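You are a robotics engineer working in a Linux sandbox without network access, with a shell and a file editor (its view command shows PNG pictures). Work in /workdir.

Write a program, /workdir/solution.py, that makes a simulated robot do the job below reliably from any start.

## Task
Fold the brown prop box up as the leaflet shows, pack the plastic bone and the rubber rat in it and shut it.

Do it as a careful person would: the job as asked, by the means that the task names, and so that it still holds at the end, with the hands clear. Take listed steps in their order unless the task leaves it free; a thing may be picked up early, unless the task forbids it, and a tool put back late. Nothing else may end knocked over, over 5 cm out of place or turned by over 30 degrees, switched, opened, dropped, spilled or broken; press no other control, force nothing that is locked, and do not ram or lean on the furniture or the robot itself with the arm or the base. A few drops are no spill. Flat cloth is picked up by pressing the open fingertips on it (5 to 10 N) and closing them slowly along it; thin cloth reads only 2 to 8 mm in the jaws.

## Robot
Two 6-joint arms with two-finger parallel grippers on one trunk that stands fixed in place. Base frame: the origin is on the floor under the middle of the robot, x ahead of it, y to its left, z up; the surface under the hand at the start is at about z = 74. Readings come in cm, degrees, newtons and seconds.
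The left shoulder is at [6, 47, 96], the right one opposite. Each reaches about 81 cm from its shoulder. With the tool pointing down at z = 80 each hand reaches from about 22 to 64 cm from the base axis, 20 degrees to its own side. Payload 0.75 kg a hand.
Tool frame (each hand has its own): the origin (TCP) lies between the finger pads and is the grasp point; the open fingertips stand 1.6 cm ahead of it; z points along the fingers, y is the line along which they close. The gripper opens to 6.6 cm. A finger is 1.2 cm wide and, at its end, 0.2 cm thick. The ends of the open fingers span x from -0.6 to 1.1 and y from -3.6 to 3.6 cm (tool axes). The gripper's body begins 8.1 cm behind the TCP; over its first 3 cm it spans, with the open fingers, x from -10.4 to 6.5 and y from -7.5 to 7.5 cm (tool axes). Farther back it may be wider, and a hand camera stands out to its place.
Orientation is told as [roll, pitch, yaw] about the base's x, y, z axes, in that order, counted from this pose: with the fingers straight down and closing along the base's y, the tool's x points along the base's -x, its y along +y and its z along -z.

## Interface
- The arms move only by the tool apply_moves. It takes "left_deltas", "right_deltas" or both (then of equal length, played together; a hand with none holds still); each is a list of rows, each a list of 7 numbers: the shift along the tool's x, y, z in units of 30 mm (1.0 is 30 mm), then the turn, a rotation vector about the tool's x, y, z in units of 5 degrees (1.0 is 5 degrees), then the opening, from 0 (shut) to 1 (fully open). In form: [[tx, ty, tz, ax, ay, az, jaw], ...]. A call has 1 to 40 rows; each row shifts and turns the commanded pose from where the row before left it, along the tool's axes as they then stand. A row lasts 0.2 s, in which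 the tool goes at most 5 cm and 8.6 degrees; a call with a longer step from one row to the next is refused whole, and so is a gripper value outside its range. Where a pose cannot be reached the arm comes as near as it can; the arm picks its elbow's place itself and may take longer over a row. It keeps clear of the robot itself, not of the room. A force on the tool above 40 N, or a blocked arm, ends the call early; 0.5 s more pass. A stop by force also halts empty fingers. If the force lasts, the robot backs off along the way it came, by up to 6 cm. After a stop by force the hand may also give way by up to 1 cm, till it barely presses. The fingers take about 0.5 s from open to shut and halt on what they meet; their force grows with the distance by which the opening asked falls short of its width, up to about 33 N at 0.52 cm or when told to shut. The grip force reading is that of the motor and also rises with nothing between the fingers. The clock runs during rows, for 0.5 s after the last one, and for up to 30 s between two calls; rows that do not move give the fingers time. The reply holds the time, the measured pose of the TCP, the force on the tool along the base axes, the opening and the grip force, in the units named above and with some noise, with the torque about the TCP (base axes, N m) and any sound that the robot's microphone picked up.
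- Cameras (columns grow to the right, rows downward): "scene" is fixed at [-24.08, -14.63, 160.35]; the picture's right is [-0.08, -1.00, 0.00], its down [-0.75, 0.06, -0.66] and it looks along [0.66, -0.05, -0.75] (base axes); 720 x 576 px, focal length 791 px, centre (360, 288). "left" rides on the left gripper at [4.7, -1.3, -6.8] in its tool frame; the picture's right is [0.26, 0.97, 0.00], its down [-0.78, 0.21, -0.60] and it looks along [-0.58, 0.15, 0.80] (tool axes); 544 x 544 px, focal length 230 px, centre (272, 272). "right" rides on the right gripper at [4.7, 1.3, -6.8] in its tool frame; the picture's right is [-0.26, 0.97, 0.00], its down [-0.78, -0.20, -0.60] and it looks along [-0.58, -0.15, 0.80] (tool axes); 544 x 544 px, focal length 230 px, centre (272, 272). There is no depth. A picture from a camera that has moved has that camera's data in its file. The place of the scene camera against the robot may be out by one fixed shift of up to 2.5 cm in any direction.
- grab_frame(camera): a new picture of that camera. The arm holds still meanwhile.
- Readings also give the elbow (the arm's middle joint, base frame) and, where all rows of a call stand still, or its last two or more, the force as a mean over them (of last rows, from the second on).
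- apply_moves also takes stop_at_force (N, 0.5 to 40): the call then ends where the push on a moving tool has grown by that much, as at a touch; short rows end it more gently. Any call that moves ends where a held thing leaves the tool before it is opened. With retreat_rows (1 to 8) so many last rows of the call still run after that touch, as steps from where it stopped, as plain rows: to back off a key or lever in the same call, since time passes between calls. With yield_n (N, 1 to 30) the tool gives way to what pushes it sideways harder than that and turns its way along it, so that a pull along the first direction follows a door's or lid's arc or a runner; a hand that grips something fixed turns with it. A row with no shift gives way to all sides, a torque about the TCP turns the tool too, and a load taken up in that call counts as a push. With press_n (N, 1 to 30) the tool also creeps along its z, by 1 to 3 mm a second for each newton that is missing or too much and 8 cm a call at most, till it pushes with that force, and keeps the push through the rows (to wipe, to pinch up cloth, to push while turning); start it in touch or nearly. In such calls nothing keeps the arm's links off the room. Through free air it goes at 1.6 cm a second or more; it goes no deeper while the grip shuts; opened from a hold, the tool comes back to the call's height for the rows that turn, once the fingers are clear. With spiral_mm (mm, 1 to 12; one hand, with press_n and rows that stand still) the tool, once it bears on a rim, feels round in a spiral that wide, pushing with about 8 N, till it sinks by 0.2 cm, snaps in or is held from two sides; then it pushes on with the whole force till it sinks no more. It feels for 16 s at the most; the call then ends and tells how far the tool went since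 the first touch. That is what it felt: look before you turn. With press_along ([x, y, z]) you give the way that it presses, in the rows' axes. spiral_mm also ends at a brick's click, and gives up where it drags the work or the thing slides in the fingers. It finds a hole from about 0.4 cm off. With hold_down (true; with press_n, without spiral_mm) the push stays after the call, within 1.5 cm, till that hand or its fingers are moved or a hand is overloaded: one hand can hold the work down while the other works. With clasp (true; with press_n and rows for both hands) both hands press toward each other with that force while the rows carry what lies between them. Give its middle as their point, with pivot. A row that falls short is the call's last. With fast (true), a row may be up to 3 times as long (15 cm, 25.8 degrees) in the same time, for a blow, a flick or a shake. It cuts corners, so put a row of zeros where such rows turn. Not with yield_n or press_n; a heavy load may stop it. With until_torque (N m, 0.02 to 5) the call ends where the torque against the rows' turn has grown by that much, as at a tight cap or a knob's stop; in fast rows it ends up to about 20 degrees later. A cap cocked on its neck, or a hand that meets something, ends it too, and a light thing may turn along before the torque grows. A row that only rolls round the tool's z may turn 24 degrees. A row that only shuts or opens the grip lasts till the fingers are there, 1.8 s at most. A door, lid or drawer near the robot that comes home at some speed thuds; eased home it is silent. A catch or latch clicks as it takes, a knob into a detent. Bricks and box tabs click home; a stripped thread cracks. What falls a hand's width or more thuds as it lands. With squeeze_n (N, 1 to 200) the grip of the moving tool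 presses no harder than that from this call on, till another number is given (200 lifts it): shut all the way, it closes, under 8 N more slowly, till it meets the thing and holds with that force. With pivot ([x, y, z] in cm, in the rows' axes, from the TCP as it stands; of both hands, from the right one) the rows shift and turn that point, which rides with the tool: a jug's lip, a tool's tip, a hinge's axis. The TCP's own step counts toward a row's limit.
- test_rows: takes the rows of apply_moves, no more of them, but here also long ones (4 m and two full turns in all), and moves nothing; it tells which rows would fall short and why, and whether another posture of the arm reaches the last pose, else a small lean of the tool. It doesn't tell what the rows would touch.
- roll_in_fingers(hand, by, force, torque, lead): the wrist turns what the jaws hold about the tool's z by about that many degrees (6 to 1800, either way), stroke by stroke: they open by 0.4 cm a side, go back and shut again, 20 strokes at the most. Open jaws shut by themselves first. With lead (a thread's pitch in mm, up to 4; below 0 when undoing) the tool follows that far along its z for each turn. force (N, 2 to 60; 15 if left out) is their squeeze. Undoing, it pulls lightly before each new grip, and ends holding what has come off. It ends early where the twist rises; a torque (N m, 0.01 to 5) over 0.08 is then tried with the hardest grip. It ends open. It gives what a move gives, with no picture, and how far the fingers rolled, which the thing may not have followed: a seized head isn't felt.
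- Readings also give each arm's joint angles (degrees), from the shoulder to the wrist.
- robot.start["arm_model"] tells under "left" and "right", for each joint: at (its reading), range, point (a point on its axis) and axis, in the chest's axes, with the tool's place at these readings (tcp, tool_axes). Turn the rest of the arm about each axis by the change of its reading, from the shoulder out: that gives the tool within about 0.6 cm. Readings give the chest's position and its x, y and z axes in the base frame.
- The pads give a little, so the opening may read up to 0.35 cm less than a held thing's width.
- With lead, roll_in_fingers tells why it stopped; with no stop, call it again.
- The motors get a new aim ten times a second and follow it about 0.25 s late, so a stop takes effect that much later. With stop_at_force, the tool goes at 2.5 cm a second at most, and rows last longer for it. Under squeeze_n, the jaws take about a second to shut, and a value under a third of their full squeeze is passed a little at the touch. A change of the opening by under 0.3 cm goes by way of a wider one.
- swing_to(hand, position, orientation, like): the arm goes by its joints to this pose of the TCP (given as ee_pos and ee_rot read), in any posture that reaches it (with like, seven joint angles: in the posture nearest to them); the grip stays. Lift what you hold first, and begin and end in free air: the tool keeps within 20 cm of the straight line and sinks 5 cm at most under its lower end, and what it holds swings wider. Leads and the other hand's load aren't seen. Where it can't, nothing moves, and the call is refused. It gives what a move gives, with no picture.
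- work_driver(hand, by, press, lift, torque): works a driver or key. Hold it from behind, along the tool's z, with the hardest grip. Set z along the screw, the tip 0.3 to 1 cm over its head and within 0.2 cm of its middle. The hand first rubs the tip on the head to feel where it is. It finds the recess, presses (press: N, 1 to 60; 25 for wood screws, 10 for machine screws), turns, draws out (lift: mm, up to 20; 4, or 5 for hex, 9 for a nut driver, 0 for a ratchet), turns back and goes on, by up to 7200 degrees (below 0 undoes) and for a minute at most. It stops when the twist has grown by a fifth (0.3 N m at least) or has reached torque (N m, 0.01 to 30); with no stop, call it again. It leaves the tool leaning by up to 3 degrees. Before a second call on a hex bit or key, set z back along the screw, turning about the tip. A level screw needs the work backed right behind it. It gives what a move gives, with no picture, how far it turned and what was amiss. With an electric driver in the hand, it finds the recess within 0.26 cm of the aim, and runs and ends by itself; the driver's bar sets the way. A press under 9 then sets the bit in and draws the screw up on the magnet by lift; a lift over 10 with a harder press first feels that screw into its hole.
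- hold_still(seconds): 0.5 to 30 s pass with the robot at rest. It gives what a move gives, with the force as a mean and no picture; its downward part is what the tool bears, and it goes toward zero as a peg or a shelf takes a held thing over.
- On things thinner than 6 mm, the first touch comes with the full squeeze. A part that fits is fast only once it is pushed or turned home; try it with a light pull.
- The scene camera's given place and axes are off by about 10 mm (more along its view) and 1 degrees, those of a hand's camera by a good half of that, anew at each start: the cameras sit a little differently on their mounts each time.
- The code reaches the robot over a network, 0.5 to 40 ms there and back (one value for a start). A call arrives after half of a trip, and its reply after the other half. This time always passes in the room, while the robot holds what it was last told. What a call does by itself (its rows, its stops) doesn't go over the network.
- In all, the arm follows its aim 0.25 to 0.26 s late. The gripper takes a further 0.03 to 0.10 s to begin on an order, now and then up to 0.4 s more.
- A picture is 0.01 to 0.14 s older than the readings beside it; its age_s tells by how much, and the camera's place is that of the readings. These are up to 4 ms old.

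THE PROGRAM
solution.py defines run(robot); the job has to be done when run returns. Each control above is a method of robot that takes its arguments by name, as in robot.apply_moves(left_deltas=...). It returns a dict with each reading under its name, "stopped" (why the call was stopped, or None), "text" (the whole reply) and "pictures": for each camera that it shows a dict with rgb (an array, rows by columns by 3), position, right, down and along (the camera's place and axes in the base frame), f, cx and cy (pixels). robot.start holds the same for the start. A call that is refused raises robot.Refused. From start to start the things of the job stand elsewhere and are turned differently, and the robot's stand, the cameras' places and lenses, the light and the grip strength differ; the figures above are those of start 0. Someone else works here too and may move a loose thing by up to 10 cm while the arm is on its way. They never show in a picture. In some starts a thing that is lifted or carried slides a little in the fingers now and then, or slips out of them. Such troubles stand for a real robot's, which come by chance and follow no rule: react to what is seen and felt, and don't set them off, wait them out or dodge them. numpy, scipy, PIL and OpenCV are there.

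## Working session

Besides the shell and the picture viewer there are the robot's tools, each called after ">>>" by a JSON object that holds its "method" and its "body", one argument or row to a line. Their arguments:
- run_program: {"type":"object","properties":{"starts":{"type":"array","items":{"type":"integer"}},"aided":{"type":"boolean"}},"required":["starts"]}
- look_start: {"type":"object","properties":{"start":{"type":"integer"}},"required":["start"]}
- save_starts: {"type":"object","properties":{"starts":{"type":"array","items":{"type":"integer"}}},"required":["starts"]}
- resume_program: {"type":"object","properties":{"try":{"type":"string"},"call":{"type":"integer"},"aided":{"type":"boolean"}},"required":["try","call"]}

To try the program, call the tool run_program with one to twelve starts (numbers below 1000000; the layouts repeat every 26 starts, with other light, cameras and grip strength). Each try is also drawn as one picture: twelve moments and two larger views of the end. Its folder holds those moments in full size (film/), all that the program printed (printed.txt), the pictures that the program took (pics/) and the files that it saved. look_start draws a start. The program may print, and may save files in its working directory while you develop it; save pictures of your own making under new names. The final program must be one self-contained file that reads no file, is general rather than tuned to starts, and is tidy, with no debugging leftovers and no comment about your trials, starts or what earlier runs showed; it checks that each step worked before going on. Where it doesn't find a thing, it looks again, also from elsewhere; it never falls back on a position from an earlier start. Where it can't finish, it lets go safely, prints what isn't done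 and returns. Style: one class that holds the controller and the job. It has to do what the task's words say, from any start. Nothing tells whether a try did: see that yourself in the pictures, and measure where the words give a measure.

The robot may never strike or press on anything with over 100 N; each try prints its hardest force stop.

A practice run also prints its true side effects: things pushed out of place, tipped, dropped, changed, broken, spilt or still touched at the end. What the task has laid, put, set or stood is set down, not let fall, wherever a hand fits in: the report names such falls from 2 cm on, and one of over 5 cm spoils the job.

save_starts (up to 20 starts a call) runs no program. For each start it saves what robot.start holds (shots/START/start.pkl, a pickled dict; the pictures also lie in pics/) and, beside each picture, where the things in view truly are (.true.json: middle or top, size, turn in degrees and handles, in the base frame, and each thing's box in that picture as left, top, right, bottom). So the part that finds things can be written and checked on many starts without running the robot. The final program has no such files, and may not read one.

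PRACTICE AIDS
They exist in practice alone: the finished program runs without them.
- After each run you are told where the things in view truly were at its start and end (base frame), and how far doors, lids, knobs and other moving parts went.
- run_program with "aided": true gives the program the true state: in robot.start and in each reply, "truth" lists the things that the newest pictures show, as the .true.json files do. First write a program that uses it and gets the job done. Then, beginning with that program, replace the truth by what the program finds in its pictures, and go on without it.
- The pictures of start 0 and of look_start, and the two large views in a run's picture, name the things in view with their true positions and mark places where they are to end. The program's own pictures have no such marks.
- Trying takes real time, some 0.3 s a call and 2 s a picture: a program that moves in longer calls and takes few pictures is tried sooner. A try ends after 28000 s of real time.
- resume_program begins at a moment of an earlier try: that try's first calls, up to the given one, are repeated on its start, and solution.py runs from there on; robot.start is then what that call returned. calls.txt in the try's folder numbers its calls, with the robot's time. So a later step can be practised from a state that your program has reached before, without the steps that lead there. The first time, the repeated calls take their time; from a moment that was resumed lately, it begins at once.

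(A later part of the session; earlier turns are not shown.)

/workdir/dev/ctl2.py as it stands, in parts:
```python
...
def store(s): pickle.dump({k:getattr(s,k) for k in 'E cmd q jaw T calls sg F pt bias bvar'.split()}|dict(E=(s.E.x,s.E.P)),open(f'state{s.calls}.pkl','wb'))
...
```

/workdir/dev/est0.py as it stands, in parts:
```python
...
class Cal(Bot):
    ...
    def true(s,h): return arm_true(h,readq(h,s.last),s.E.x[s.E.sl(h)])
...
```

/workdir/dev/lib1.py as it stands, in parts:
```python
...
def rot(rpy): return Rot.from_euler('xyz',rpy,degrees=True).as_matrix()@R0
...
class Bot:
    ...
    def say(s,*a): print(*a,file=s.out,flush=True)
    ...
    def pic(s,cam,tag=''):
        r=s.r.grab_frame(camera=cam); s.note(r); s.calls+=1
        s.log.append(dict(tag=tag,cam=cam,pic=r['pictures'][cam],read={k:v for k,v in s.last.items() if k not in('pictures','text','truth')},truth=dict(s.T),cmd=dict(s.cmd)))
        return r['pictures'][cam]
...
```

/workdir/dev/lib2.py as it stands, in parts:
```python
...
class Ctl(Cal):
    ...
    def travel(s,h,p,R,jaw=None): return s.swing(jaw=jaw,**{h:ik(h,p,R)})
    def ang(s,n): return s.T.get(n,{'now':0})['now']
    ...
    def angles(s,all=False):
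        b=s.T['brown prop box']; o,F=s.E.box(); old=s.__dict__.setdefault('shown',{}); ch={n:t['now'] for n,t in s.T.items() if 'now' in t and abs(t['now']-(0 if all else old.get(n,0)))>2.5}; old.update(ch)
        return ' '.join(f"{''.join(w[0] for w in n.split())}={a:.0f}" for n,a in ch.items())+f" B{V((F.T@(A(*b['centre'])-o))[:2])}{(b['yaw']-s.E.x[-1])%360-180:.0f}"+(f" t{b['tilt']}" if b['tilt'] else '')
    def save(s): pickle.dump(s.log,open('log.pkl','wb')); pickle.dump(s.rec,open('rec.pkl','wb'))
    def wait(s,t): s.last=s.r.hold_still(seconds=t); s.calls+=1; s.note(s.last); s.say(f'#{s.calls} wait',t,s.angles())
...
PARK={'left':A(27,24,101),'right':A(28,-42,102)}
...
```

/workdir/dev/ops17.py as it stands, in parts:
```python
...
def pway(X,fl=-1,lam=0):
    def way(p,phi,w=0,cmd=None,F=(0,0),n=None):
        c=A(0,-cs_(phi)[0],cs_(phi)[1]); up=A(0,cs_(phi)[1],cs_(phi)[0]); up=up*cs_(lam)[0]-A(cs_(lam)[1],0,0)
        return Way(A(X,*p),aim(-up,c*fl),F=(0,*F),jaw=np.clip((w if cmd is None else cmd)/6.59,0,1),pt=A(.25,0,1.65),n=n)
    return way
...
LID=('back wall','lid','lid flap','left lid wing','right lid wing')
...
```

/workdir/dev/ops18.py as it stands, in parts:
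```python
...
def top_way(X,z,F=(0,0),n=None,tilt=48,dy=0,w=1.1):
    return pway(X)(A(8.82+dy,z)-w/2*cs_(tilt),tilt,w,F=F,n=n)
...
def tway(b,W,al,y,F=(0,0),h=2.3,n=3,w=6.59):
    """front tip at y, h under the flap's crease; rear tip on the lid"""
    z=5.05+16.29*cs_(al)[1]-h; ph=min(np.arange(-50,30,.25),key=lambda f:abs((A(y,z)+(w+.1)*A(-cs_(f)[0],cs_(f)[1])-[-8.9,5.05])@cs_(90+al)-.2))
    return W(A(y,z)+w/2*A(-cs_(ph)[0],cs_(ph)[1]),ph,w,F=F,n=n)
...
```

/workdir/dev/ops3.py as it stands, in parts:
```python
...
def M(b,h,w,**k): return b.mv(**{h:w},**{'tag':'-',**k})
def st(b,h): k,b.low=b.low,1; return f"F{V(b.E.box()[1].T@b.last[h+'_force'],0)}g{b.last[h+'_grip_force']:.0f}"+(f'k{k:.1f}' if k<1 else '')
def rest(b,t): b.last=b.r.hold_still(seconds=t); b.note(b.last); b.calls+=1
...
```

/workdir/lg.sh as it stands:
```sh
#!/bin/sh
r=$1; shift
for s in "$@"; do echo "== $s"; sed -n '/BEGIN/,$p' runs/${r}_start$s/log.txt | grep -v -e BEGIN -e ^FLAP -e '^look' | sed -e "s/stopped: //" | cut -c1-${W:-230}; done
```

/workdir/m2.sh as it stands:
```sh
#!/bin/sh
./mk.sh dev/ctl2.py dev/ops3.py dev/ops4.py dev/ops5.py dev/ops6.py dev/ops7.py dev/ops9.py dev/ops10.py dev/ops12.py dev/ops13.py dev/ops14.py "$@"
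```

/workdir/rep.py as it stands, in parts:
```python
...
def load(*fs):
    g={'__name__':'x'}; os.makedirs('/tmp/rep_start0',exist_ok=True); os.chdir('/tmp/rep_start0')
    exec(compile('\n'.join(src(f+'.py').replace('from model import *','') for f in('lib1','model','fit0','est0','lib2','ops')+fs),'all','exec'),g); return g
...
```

```bash
cd /workdir; W=200 ./lg.sh 053 15
```

```text
== 15
#538 shove (0.0,0.0,0.0) (-2.5,-2.6,0.0) 14 rs=90 rfe=90 fw=89 wt=93 rbe=86 iw=86 ls=90 lfe=90 lbe=82 rlw=100 llw=94 lf=71 B(-1.9,-1.8)2
#539  r (-4.5,-30.9,22.0) e(0.1,0.0,-0.1) F(13,3,1) w0.0 |  B(0.0,0.0)0 
holder -0.3545724587263379
#543 hold l (-1.1,2.4,-0.1) e(-0.1,0.3,-0.3) F(-1,4,23) w0.0 |  B(0.0,0.0)0 
#544 over r (0.0,-32.7,8.5) e(0.0,0.1,-0.2) F(3,-1,5) w3.5 |  B(0.0,0.0)0 
#546 pinch r (-0.1,-30.3,2.0) e(-0.1,0.2,0.0) F(2,-1,6) w0.2 |  B(0.0,0.0)0 
#547 lift r (0.0,-28.9,8.0) e(0.0,0.3,0.1) F(-2,1,-11) w0.2 | bw=10 l=8 lf=66 B(0.0,0.0)0 
    F(-1,2,24)g26 F(-2,1,-11)g17 10.3 7.7 66.3 94.0 99.8 89.5 89.5 82.5 92.8 (0.0,0.0)0
#550 lift r (-0.1,-25.5,14.0) e(-0.1,0.3,0.0) F(-12,-6,-2) w0.2 | bw=25 l=13 lf=63 B(0.0,0.0)0 
    F(0,1,24)g26 F(-12,-6,-2)g17 24.8 12.6 63.2 94.0 99.8 89.5 89.5 82.7 92.8 (0.0,0.0)0
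#553 lift r (-0.2,-16.7,20.6) e(-0.2,0.2,-0.1) F(-13,-13,-3) w0.2 | bw=53 lbe=87 lf=60 B(0.0,0.0)0 
    F(-1,1,23)g25 F(-13,-13,-3)g17 53.3 13.8 59.5 94.0 99.8 89.4 89.5 86.9 92.8 (0.0,0.0)0
#556 lift r (-0.2,-11.0,22.1) e(-0.2,0.5,0.0) F(-15,-18,-3) w0.2 | bw=70 lf=57 B(0.0,0.0)0 
    F(0,0,24)g26 F(-15,-18,-3)g16 69.8 12.4 56.8 94.0 99.8 89.4 89.5 88.2 92.8 (0.0,0.0)0
#560 off r (-0.1,-23.2,20.3) e(-0.1,0.1,0.1) F(0,-1,-9) w3.5 | bw=28 lbe=84 l=1 lf=71 B(0.1,0.0)1 
    F(0,1,23)g26 F(0,-1,-9)g0 28.1 0.8 70.8 94.0 99.8 89.5 89.5 83.5 92.8 (0.1,0.0)1
#564 over l (-5.0,12.6,10.4) e(0.0,0.2,-0.2) F(11,-12,-7) w1.1 |  B(0.0,0.0)0 
#567 touch l (-5.0,8.2,5.1) e(0.0,0.0,0.0) F(-7,13,6) w1.1 |  B(0.0,-0.1)0 
#568 hold l (-5.2,8.7,4.4) e(-0.2,0.2,-0.4) F(8,-10,20) w1.4 |  B(0.0,0.0)0 
[np.float64(-55.0), np.float64(-60.6), np.float64(-52.2), np.float64(-5.4), np.float64(4.1), np.float64(-26.4)]
#569 behind r (2.7,-36.0,23.7) e(0.2,0.0,-0.3) F(-12,7,-3) w0.0 |  B(0.0,0.0)0 t1 
#571 u0 r (2.6,-27.2,5.5) e(0.1,0.0,0.0) F(4,-3,3) w0.0 |  B(0.0,0.0)0 t1 
    F(0,-2,20)g9 F(4,-3,3)g2 27.3 0.5 70.8 94.0 99.8 89.5 89.5 83.5 92.8 (0.0,0.0)0 t1
#574 u1 r (2.4,-11.4,18.4) e(-0.1,0.0,0.1) F(-2,-1,-9) w0.0 | bw=73 lbe=88 l=9 B(0.0,0.0)0 t2 
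    F(0,-1,21)g9 F(-2,-1,-9)g2 72.7 8.7 70.8 94.0 99.8 89.6 89.6 88.4 92.8 (0.0,0.0)0 t2
#577 u2 r (2.6,-2.1,15.7) e(0.1,0.0,0.0) F(-11,-7,4) w0.0 | rbe=90 bw=90 l=30 B(0.0,0.0)0 t1 
    F(1,-2,21)g10 F(-11,-7,4)g2 90.5 30.5 70.8 94.0 99.8 89.6 89.6 90.0 92.8 (0.0,0.0)0 t1
#580 u3 r (2.6,3.2,13.4) e(0.1,-0.3,-0.1) F(-12,-12,-1) w6.6 | l=50 B(0.0,0.0)0 t2 
    F(0,-1,21)g9 F(-12,-12,-1)g1 90.5 49.5 70.7 94.0 99.8 89.6 89.6 90.0 93.0 (0.0,0.0)0 t2
#583 u4 r (3.1,2.0,9.6) e(0.6,-1.0,0.2) F(-13,-11,2) w6.6 | bw=84 l=67 lf=118 B(0.0,0.0)0 
    F(-1,-1,20)g10 F(-13,-11,2)g0 83.7 67.2 117.7 93.6 99.7 89.6 89.6 89.2 93.0 (0.0,0.0)0
#586 u5 r (3.2,2.7,7.6) e(0.6,-1.1,0.2) F(-16,-13,3) w6.6 | l=76 B(0.0,0.0)0 
    F(-1,-1,21)g10 F(-16,-13,3)g0 85.4 75.6 118.2 93.1 99.3 89.6 89.6 89.3 93.0 (0.0,0.0)0
#589 u6 r (3.2,3.4,6.3) e(0.6,-1.0,0.1) F(-13,-17,6) w6.6 | bw=89 l=79 lf=121 B(0.0,0.0)0 
    F(-1,0,22)g9 F(-13,-17,6)g0 89.3 78.7 120.7 93.1 99.2 89.6 89.6 89.5 93.0 (0.0,0.0)0
#596 u7 r (2.9,5.4,7.0) e(0.4,0.0,1.4) F(4,3,6) w6.6 | l=84 lf=96 B(0.7,1.2)4 [stop 8 ]rehold22[stop 9 ]rehold20
    F(-1,-1,21)g20 F(4,3,6)g0 88.7 84.2 96.0 93.1 99.2 89.7 89.7 89.5 94.0 (0.7,1.2)4
#600 up r (2.5,2.9,15.3) e(0.0,-0.1,0.3) F(2,2,-7) w6.6 | l=87 lf=91 B(0.7,1.2)4 
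    F(-2,1,22)g20 F(2,2,-7)g0 87.0 87.2 90.6 93.1 99.2 89.8 89.8 89.4 94.7 (0.7,1.2)4
  !604 l (-4.9,8.3,13.5) e(0.1,-0.2,0.7) F(-1,1,-8) w1.1 [stop 8 ng left the tool; the commanded pose is now the measured one]
#605 wait 20 bw=78 l=59 lf=73 B(0.2,-1.3)1
    F(2,-4,-6)g0 F(1,0,0)g0 78.5 58.9 72.7 93.1 99.2 89.8 89.8 88.8 94.7 (0.2,-1.3)1
```

```bash
cd /workdir; ls runs/053_start15/pics | tail -30 | grep png; python - <<'EOF'
import cv2,glob,numpy as np
fs=sorted(glob.glob('runs/053_start15/pics/*.png'))[-12:]
ims=[]
for f in fs:
    im=cv2.imread(f)
    if 'scene' in f: im=im[100:500,100:500]
    im=cv2.resize(im,(330,330)); cv2.putText(im,f.split('/')[-1],(3,14),0,.5,(0,255,255)); ims.append(im)
cv2.imwrite('v/a.png',np.vstack([np.hstack(ims[i:i+4]) for i in(0,4,8)]))
EOF
```

```text
654_scene.png
655_right.png
657_scene.png
658_right.png
660_scene.png
661_right.png
663_scene.png
664_right.png
670_scene.png
671_right.png
674_scene.png
675_right.png
679_scene.png
680_right.png
681_scene.png
```

View /workdir/v/a.png

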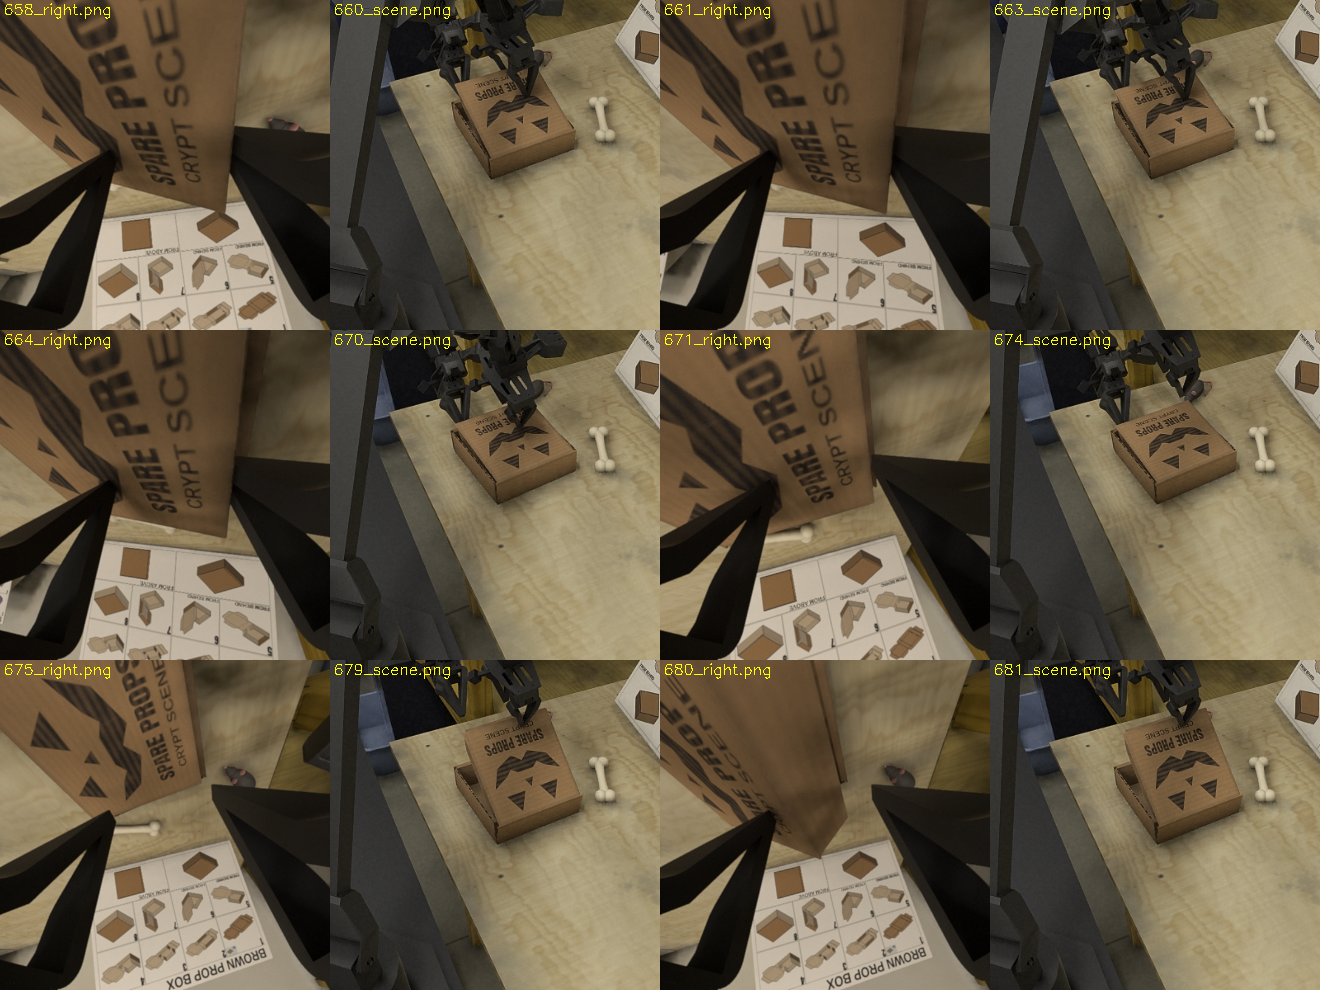

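```bash
cd /workdir; ls runs/053_start15/*.pkl; sed -n '578,584p' runs/053_start15/calls.txt; cat > dev/e33.py <<'EOF'
def run(robot):
    b=Ctl(robot); b.load('/workdir/runs/053_start15/state582.pkl'); b.say('BEGIN'); b.cap=43; h='right'
    W=pway(2.5,-1,10); t=lambda *a,**k:tway(b,W,*a,**k)
    def sh(): b.pic(h); b.say('   ',st(b,'left'),st(b,'right'),*[b.ang(n) for n in LID],b.angles().split(' B')[1])
    try:
        for i,ws in enumerate([[t(32,5.4,(-1,-1)),t(25,6.3,(-1.5,-1))],[t(19,6.9,(-2,-1)),t(15,7.1,(-2,-1))],[t(12,7.3,(-2,-2)),t(9,7.6,(-1,-2),2)]]): M(b,h,ws,tag=f'u{i}',learn=0,squeeze_n=40); sh()
        b.store()
        M(b,'left',[top_way(-5,5.2,n=4),top_way(-5,5.6,dy=1.5,n=3),top_way(-5,11,dy=6)],tag='left off'); sh(); b.travel('left',PARK['left'],rot([0,0,0]))
        for ws in([t(8,8.6,(0,-3),1.2)],[W((5.6,5.8),-10,6.59,F=(0,-3),n=4)],[W((5.6,5.7),-14,6.59,F=(0,-6),n=4)],[W((5.6,5.6),-14,6.59,F=(0,-10),n=4)]): M(b,h,ws,tag='press',learn=0); sh()
        rest(b,10); b.store()
        for z in(6,6.6,7.5,9,15): M(b,h,W((5.6,z),-14,6.59,n=3),tag='up'); sh()
        b.wait(20); sh()
    except RuntimeError as e: b.say(e)
    b.pic('scene'); b.store(); b.save()
EOF
./m2.sh dev/ops16.py dev/ops17.py dev/ops18.py dev/e33.py
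```

```text
runs/053_start15/log.pkl
runs/053_start15/rec.pkl
runs/053_start15/state540.pkl
runs/053_start15/state563.pkl
runs/053_start15/state568.pkl
runs/053_start15/state579.pkl
runs/053_start15/state582.pkl
runs/053_start15/state608.pkl
578 1665.1 s grab_frame
579 1665.2 s grab_frame
580 1669.2 s apply_moves
581 1669.2 s grab_frame
582 1669.2 s grab_frame
583 1671.2 s apply_moves
584 1671.2 s grab_frame
```

>>> {"method": "resume_program", "body": {
  "try": "053_start15",
  "call": 582,
  "aided": true
}}

```text
start 15: the program ran to its end; ended at 1727 s after 31 calls; force stops 0; side effects: none; picture: runs/054_start15/film.png
truly, at the start (base frame, cm): brown prop box middle [40.5, -20.6, 74.1], turned 171.0 degrees; plastic bone middle [35.2, 7.5, 75.2], turned -18.0 degrees; brown prop box inside top [40.4, -20.7, 74.3], turned 171.0 degrees; rubber rat middle [54.8, 8.9, 75.3], turned -136.0 degrees; brown prop box right side middle [30.0, -18.8, 74.1], turned to 0.0 degrees (shut 90.0, open 0.0); brown prop box right front ear middle [31.8, -7.7, 74.1], turned to -0.0 degrees (shut 90.0, open 0.0); brown prop box front wall middle [42.3, -9.6, 74.1], turned to -0.0 degrees (shut 90.0, open 0.0); brown prop box wall top middle [42.7, -6.8, 74.1], turned to -0.0 degrees (shut 90.0, open 0.0); brown prop box right back ear middle [28.2, -29.8, 74.1], turned to 0.0 degrees (shut 90.0, open 0.0); brown prop box inner wall middle [43.2, -4.1, 74.1], turned to 0.0 degrees (shut 90.0, open 0.0); brown prop box back wall middle [38.6, -31.5, 74.1], turned to -0.0 degrees (shut 90.0, open 0.0); brown prop box left side middle [50.9, -22.3, 74.1], turned to 0.0 degrees (shut 90.0, open 0.0); brown prop box left front ear middle [52.8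, -11.2, 74.1], turned to -0.0 degrees (shut 90.0, open 0.0); brown prop box left back ear middle [49.1, -33.2, 74.1], turned to 0.0 degrees (shut 90.0, open 0.0); brown prop box right lid wing middle [27.4, -40.8, 74.1], turned to 0.0 degrees (shut 90.0, open 0.0); brown prop box lid middle [36.9, -42.0, 74.1], turned to 0.0 degrees (shut 90.0, open 0.0)
truly, at the end (base frame, cm): brown prop box middle [39.9, -9.6, 74.1], turned -178.0 degrees; plastic bone middle [56.9, -15.1, 75.2], turned -113.0 degrees; brown prop box inside top [39.9, -9.8, 74.3], turned -178.0 degrees; rubber rat middle [54.8, 8.9, 75.3], turned -136.0 degrees; brown prop box wall top middle [39.6, -1.3, 79.0], turned to 93.0 degrees (shut 90.0, open 0.0); brown prop box lid middle [39.9, -10.3, 78.7], turned to 94.7 degrees (shut 90.0, open 0.0); brown prop box inner wall middle [39.6, -1.7, 76.6], turned to 86.2 degrees (shut 90.0, open 0.0); brown prop box lid flap middle [39.6, -2.1, 76.4], turned to 85.0 degrees (shut 90.0, open 0.0); brown prop box front wall middle [39.6, -1.0, 76.6], turned to 89.4 degrees (shut 90.0, open 0.0); brown prop box left lid wing middle [47.4, -9.8, 76.8], turned to 93.8 degrees (shut 90.0, open 0.0); brown prop box left side middle [48.0, -9.4, 76.6], turned to 89.6 degrees (shut 90.0, open 0.0); brown prop box right lid wing middle [32.5, -10.3, 76.8], turned to 99.6 degrees (shut 90.0, open 0.0); brown prop box right side middle [31.7, -9.9, 76.6], turned to 89.6 degrees (shut 90.0, open 0.0); brown prop box back wall middle [40.2, -18.4, 76.6], turned to 87.6 degrees (shut 90.0, open 0.0); brown prop box right back ear middle [34.7, -18.2, 76.6], turned to 89.4 degrees (shut 90.0, open 0.0); leaflet middle [80.8, -13.3, 87.3], turned -99.0 degrees
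truly, parts that move: brown prop box right side turns from 90 (shut) to 0 (open) degrees: 0 at the start, 0 to 89.6 on the way, 89.6 at the end; brown prop box right front ear turns from 90 (shut) to 0 (open) degrees: -0 at the start, -0 to -0 on the way, -0 at the end; brown prop box front wall turns from 90 (shut) to 0 (open) degrees: -0 at the start, -0 to 90.5 on the way, 89.4 at the end; brown prop box wall top turns from 90 (shut) to 0 (open) degrees: -0 at the start, -0 to 93 on the way, 93 at the end; brown prop box right back ear turns from 90 (shut) to 0 (open) degrees: 0 at the start, 0 to 90.1 on the way, 89.4 at the end; brown prop box inner wall turns from 90 (shut) to 0 (open) degrees: 0 at the start, 0 to 86.4 on the way, 86.2 at the end; brown prop box back wall turns from 90 (shut) to 0 (open) degrees: -0 at the start, -0 to 90.5 on the way, 87.6 at the end; brown prop box left side turns from 90 (shut) to 0 (open) degrees: 0 at the start, 0 to 89.6 on the way, 89.6 at the end
```

```bash
cd /workdir; W=200 ./lg.sh 054 15
```

```text
== 15
#583 u0 r (2.7,2.6,9.7) e(0.2,-0.4,0.2) F(-13,-13,1) w6.6 | rs=90 rfe=90 fw=89 wt=93 rbe=89 iw=86 bw=84 ls=90 lfe=90 lbe=89 rlw=100 l=69 llw=94 lf=108 B(0.0,0.0)0 
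    F(-2,-2,22)g9 F(-13,-13,1)g0 84.2 68.8 107.5 93.9 99.8 (0.0,0.0)0
#585 u1 r (2.8,3.4,7.6) e(0.3,-0.5,0.2) F(-16,-17,2) w6.6 | l=77 B(0.0,0.0)0 
    F(0,0,20)g9 F(-16,-17,2)g0 85.7 76.9 106.9 93.8 99.6 (0.0,0.0)0
#587 u2 r (2.8,3.9,6.2) e(0.3,-0.5,0.0) F(-14,-18,2) w6.6 | bw=88 l=81 B(0.0,0.0)0 
    F(-1,0,20)g9 F(-14,-18,2)g0 88.3 81.2 105.9 93.8 99.6 (0.0,0.0)0
#589 left off l (-5.2,14.4,10.4) e(-0.2,0.0,-0.2) F(9,-11,-8) w1.1 |  B(0.0,0.0)0 
    F(9,-11,-8)g0 F(-10,-14,2)g0 89.1 80.6 105.9 93.8 99.6 (0.0,0.0)0
#591  l (-12.7,34.8,25.3) e(-0.1,0.0,-0.1) F(3,-3,-7) w1.1 |  B(0.0,0.0)0 
#592 press r (2.7,5.2,6.6) e(0.2,-0.1,0.1) F(17,20,-3) w6.6 | l=79 lf=102 B(-0.1,1.1)0 
    F(4,-3,-5)g0 F(17,20,-3)g0 90.5 78.6 101.7 93.8 99.6 (-0.1,1.1)0
#594 press r (3.1,5.7,8.1) e(0.6,0.1,2.3) F(6,7,14) w6.6 | l=75 lf=98 B(0.5,1.7)-1 
    F(4,-4,-4)g0 F(6,7,14)g1 90.5 75.3 98.2 93.8 99.6 (0.5,1.7)-1
#596 press r (2.5,5.5,5.5) e(0.0,-0.1,-0.2) F(13,13,0) w6.6 | l=93 lf=87 B(-0.2,1.2)0 
    F(4,-4,-4)g0 F(13,13,0)g0 89.3 93.1 87.0 93.8 99.6 (-0.2,1.2)0
#598 press r (2.5,5.3,5.6) e(0.0,-0.3,0.0) F(1,0,2) w6.6 |  B(-0.2,1.2)0 
    F(4,-3,-3)g0 F(1,0,2)g0 87.9 94.4 85.4 93.8 99.6 (-0.2,1.2)0
#601 up r (2.6,5.6,6.0) e(0.1,0.0,0.0) F(-2,-3,-8) w6.6 |  B(-0.3,1.2)0 
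    F(4,-3,-1)g0 F(-2,-3,-8)g0 87.6 94.7 85.0 93.8 99.6 (-0.3,1.2)0
#603 up r (2.5,5.7,6.5) e(0.0,0.1,-0.1) F(-2,-2,-8) w6.6 |  B(-0.3,1.2)0 
    F(3,-4,-1)g0 F(-2,-2,-8)g0 87.6 94.7 85.0 93.8 99.6 (-0.3,1.2)0
#605 up r (2.5,5.7,7.4) e(0.0,0.1,-0.1) F(0,-1,-9) w6.6 |  B(-0.3,1.2)0 
    F(3,-3,-2)g0 F(0,-1,-9)g0 87.6 94.7 85.0 93.8 99.6 (-0.3,1.2)0
#607 up r (2.5,5.8,9.2) e(0.0,0.2,0.2) F(-1,1,-8) w6.6 |  B(-0.3,1.2)0 
    F(3,-3,-1)g0 F(-1,1,-8)g0 87.6 94.7 85.0 93.8 99.6 (-0.3,1.2)0
#609 up r (2.4,5.7,15.1) e(0.0,0.1,0.1) F(0,-1,-8) w6.6 |  B(-0.3,1.2)0 
    F(3,-2,-2)g0 F(0,-1,-8)g0 87.6 94.7 85.0 93.8 99.6 (-0.3,1.2)0
#611 wait 20  B(-0.3,1.2)0
    F(1,-3,-1)g0 F(4,4,-4)g0 87.6 94.7 85.0 93.8 99.6 (-0.3,1.2)0
```

View /workdir/v/maps.png

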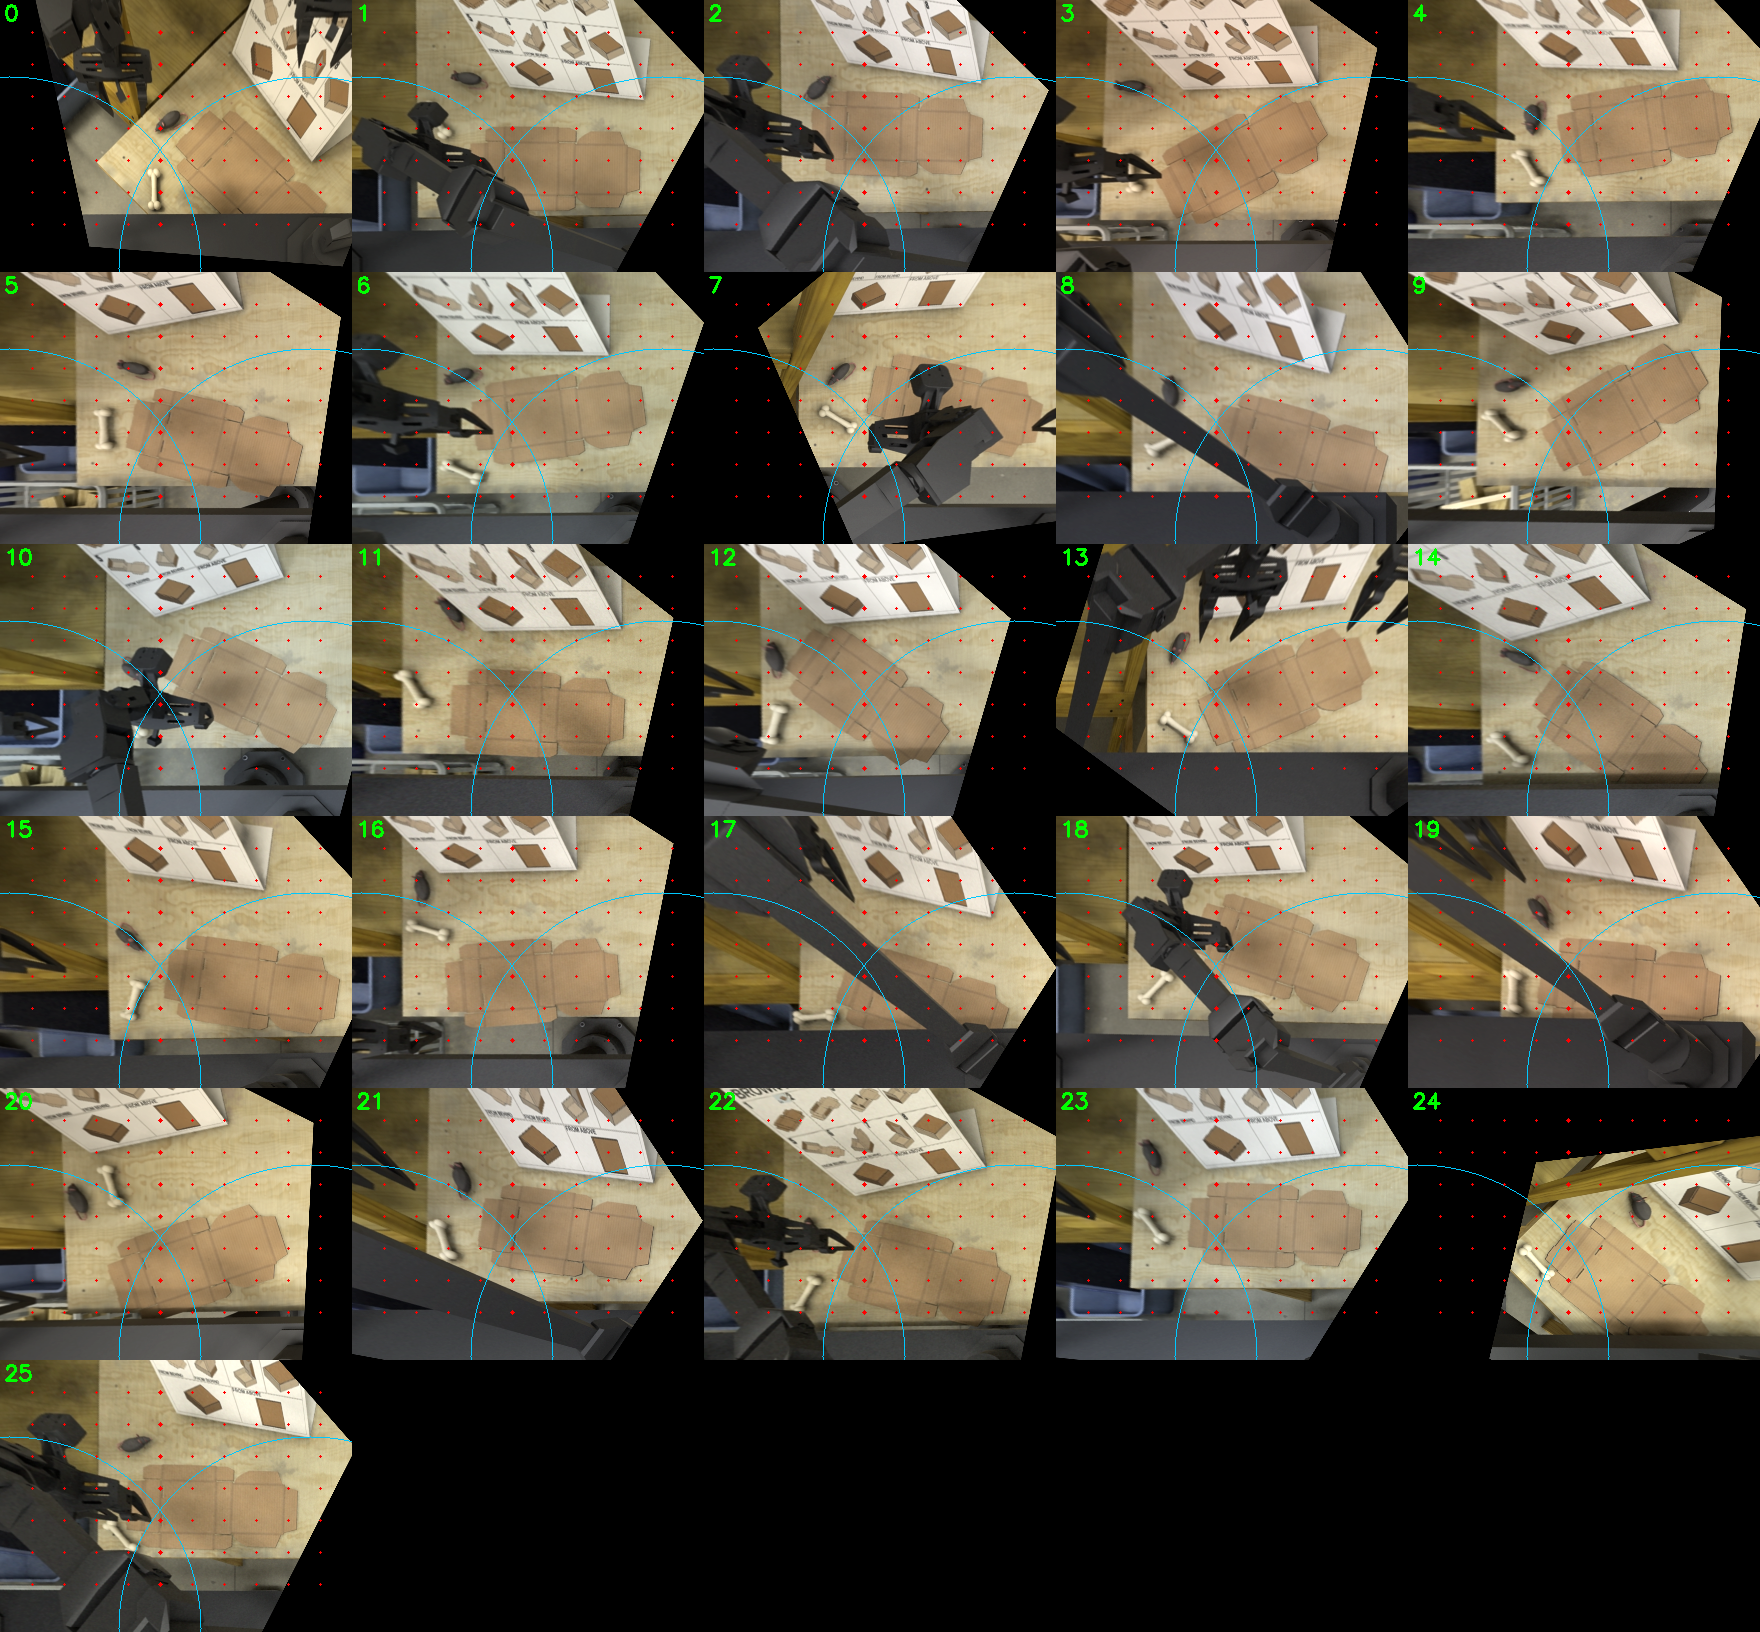

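```bash
cd /workdir; cat maps.py; ls shots/0 shots/0/pics; python - <<'EOF'
import pickle,json,glob,numpy as np
np.set_printoptions(precision=2,suppress=True)
for i in range(26):
    s=pickle.load(open(f'shots/{i}/start.pkl','rb')); p=s['pictures']['scene']
    T={}
    for f in glob.glob(f'shots/{i}/pics/*.true.json'):
        d=json.load(open(f)); d=d if isinstance(d,list) else d.get('things',d)
        for t in d: T[t['name']]=t
    L=T.get('leaflet')
    print(i,np.array(p['position']).round(0),np.array(p['along']),int(p['f']),p['rgb'].shape[:2],np.array(s['left_ee_pos']).round(0),np.array(s['right_ee_pos']).round(0),(L['centre'][:2],L['yaw']) if L else None, [n for n in T if 'prop box' not in n and n not in('leaflet','rubber rat','plastic bone')])
EOF
```

```text
import cv2, numpy as np, json, pickle
S=3.2; W,H=int(110*S),int(85*S)   # y from 50 to -60 (left to right), x from 90 to 5
def px(x,y): return (int((50-y)*S),int((90-x)*S))
tiles=[]
for i in range(26):
    p=pickle.load(open(f'shots/{i}/start.pkl','rb'))['pictures']['scene']
    K=np.array([[p['f'],0,p['cx']-.5],[0,p['f'],p['cy']-.5],[0,0,1]]); Rc=np.array([p['right'],p['down'],p['along']])
    Hm=K@Rc@np.array([[0,-1/S,0],[-1/S,0,0],np.array([90,50,74])-p['position']]).T
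    im=cv2.warpPerspective(cv2.GaussianBlur(p['rgb'],(0,0),.8),Hm,(W,H),flags=cv2.INTER_LINEAR|cv2.WARP_INVERSE_MAP)[...,::-1].copy()
    im=(im*(200/np.percentile(im,92))).clip(0,255).astype(np.uint8)
    for sy in (47,-47): cv2.circle(im,px(6,sy),int(60*S),(255,200,0),1)
    for x in range(20,90,10):
        for y in range(-50,50,10): cv2.circle(im,px(x,y),2 if y==0 else 1,(0,0,255),-1)
    cv2.putText(im,str(i),(4,20),0,.7,(0,255,0),2)
    tiles.append(im)
tiles+= [tiles[0]*0]*4
cv2.imwrite('v/maps.png',np.vstack([np.hstack(tiles[r*5:r*5+5]) for r in range(6)]))
shots/0:
pics
start.pkl

shots/0/pics:
000_left.json
000_left.png
000_left.true.json
000_right.json
000_right.png
000_right.true.json
000_scene.json
000_scene.png
000_scene.true.json
0 [-24. -15. 160.] [ 0.66 -0.05 -0.75] 791 (576, 720) [35.  4. 97.] [ 39. -38. 104.] ([61.3, -42.4], -144.0) []
1 [  1. -81. 171.] [ 0.34  0.61 -0.71] 791 (576, 720) [ 41.  27. 103.] [28. -7. 95.] None []
2 [ 13. -62. 154.] [ 0.27  0.6  -0.75] 648 (576, 720) [37. 19. 99.] [ 33. -13. 101.] None []
3 [ 28. -70. 148.] [ 0.16  0.7  -0.69] 630 (576, 720) [ 33.  26. 103.] [34. -8. 98.] None []
4 [ 20. -80. 142.] [ 0.3   0.69 -0.65] 647 (576, 720) [ 34.  69. 100.] [ 37. -20. 103.] None []
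5 [ 34. -80. 139.] [ 0.11  0.75 -0.65] 609 (576, 720) [ 32.  16. 107.] [ 34. -10. 104.] None []
6 [ 24. -73. 142.] [ 0.25  0.73 -0.63] 546 (576, 720) [ 31.  72. 103.] [ 38. -18.  98.] None []
7 [ 31.  34. 153.] [ 0.23 -0.52 -0.82] 712 (576, 720) [ 34.   9. 102.] [ 38. -29.  99.] None []
8 [-29. -96. 158.] [ 0.48  0.63 -0.61] 791 (576, 720) [ 29.   6. 106.] [ 31. -17. 106.] None []
9 [ 45. -77. 134.] [ 0.03  0.79 -0.61] 596 (576, 720) [ 38.  18. 101.] [ 28.  -8. 107.] None []
10 [ 33. -71. 158.] [ 0.14  0.53 -0.84] 540 (576, 720) [ 35.   5. 100.] [ 37. -29.  98.] None []
11 [ 26. -72. 133.] [ 0.17  0.78 -0.61] 608 (576, 720) [ 41.  27. 102.] [ 34.  -8. 102.] None []
12 [ 23. -67. 135.] [ 0.22  0.77 -0.6 ] 629 (576, 720) [29. 30. 98.] [35. -1. 99.] None []
13 [-33.  47. 165.] [ 0.61 -0.45 -0.65] 791 (576, 720) [ 33.  14. 101.] [ 32. -15. 104.] None []
14 [ 29. -85. 138.] [ 0.12  0.78 -0.62] 668 (576, 720) [ 34.  11. 104.] [ 32. -15. 105.] None []
15 [ 10. -84. 142.] [ 0.31  0.66 -0.69] 652 (576, 720) [ 33.  12. 104.] [ 32. -16. 104.] None []
16 [ 33. -61. 155.] [ 0.12  0.63 -0.77] 593 (576, 720) [ 36.  22. 107.] [ 28.  -8. 106.] None []
17 [ -9. -70. 141.] [ 0.42  0.66 -0.62] 669 (576, 720) [39. 16. 98.] [ 37. -19. 100.] None []
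18 [  6. -75. 189.] [ 0.23  0.52 -0.82] 750 (576, 720) [ 31.  16. 105.] [ 37. -19. 101.] None []
19 [ -28. -100.  150.] [ 0.47  0.7  -0.54] 791 (576, 720) [ 28.   6. 107.] [ 36. -21.  99.] None []
20 [ 38. -71. 143.] [ 0.03  0.72 -0.69] 587 (576, 720) [ 41.  21. 100.] [ 28.  -6. 105.] None []
21 [  2. -71. 132.] [ 0.45  0.68 -0.59] 683 (576, 720) [41. 23. 98.] [ 33. -12. 102.] None []
22 [ 22. -98. 169.] [ 0.13  0.7  -0.7 ] 791 (576, 720) [ 33.  14. 102.] [ 39. -16.  98.] None []
23 [ 14. -70. 135.] [ 0.42  0.68 -0.61] 589 (576, 720) [ 42.  45. 100.] [ 32. -14. 106.] None []
24 [ 45.  55. 135.] [-0.18 -0.77 -0.61] 776 (576, 720) [ 29.   3. 106.] [ 43. -34.  99.] ([54.6, -46.2], -134.0) []
25 [ 14. -65. 150.] [ 0.31  0.61 -0.73] 625 (576, 720) [ 32.  14. 104.] [ 32. -14. 100.] None []
```

```bash
cd /workdir; python - <<'EOF'
import pickle,glob,cv2,numpy as np,json
zs=set()
for f in glob.glob('shots/*/pics/000_scene.true.json'):
    d=json.load(open(f)); d=d if isinstance(d,list) else d.get('things',d)
    zs|={t['centre'][2] for t in d if t['name']=='brown prop box'}
print(zs)
L=[]
for f in sorted(glob.glob('runs/0[2-5]*/log.pkl')):
    try: l=pickle.load(open(f,'rb'))
    except Exception as e: continue
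    n=sum(e['cam']!='scene' for e in l); st=sorted(glob.glob(f.replace('log.pkl','state*.pkl')))
    print(f.split('/')[1],n,len(st),end='; ')
ims=[]
for r,idx in (('025_start15',(0,2,3)),('039_start15',(0,3,5)),('045_start15',(0,1)),('050_start15',(3,6)),('051_start15',(1,4))):
    l=[e for e in pickle.load(open(f'runs/{r}/log.pkl','rb')) if e['cam']!='scene']
    for i in idx: ims.append(cv2.resize(l[min(i,len(l)-1)]['pic']['rgb'][...,::-1],(400,400),interpolation=cv2.INTER_AREA))
cv2.imwrite('v/a.png',np.vstack([np.hstack(ims[i:i+4]) for i in(0,4,8)]))
EOF
```

```text
{74.1}
020_start15 12 3; 020_start41 8 3; 020_start67 8 3; 020_start93 8 3; 021_start15 6 1; 022_start15 4 1; 023_start15 12 2; 024_start15 12 1; 025_start15 1 2; 026_start15 8 0; 027_start15 3 4; 028_start15 2 4; 029_start15 2 4; 030_start15 2 4; 031_start15 8 2; 032_start15 12 3; 033_start15 20 5; 034_start15 10 3; 035_start15 11 2; 036_start15 20 2; 036_start41 21 2; 036_start67 20 2; 036_start93 21 2; 037_start15 19 1; 038_start15 13 1; 039_start15 17 5; 040_start15 19 5; 041_start15 8 2; 042_start15 17 4; 044_start15 18 5; 045_start15 18 5; 046_start15 11 3; 047_start15 10 3; 048_start15 11 1; 049_start15 8 1; 050_start15 6 5; 051_start15 4 6; 052_start15 12 6; 053_start15 16 6; 054_start15 14 3; 
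```

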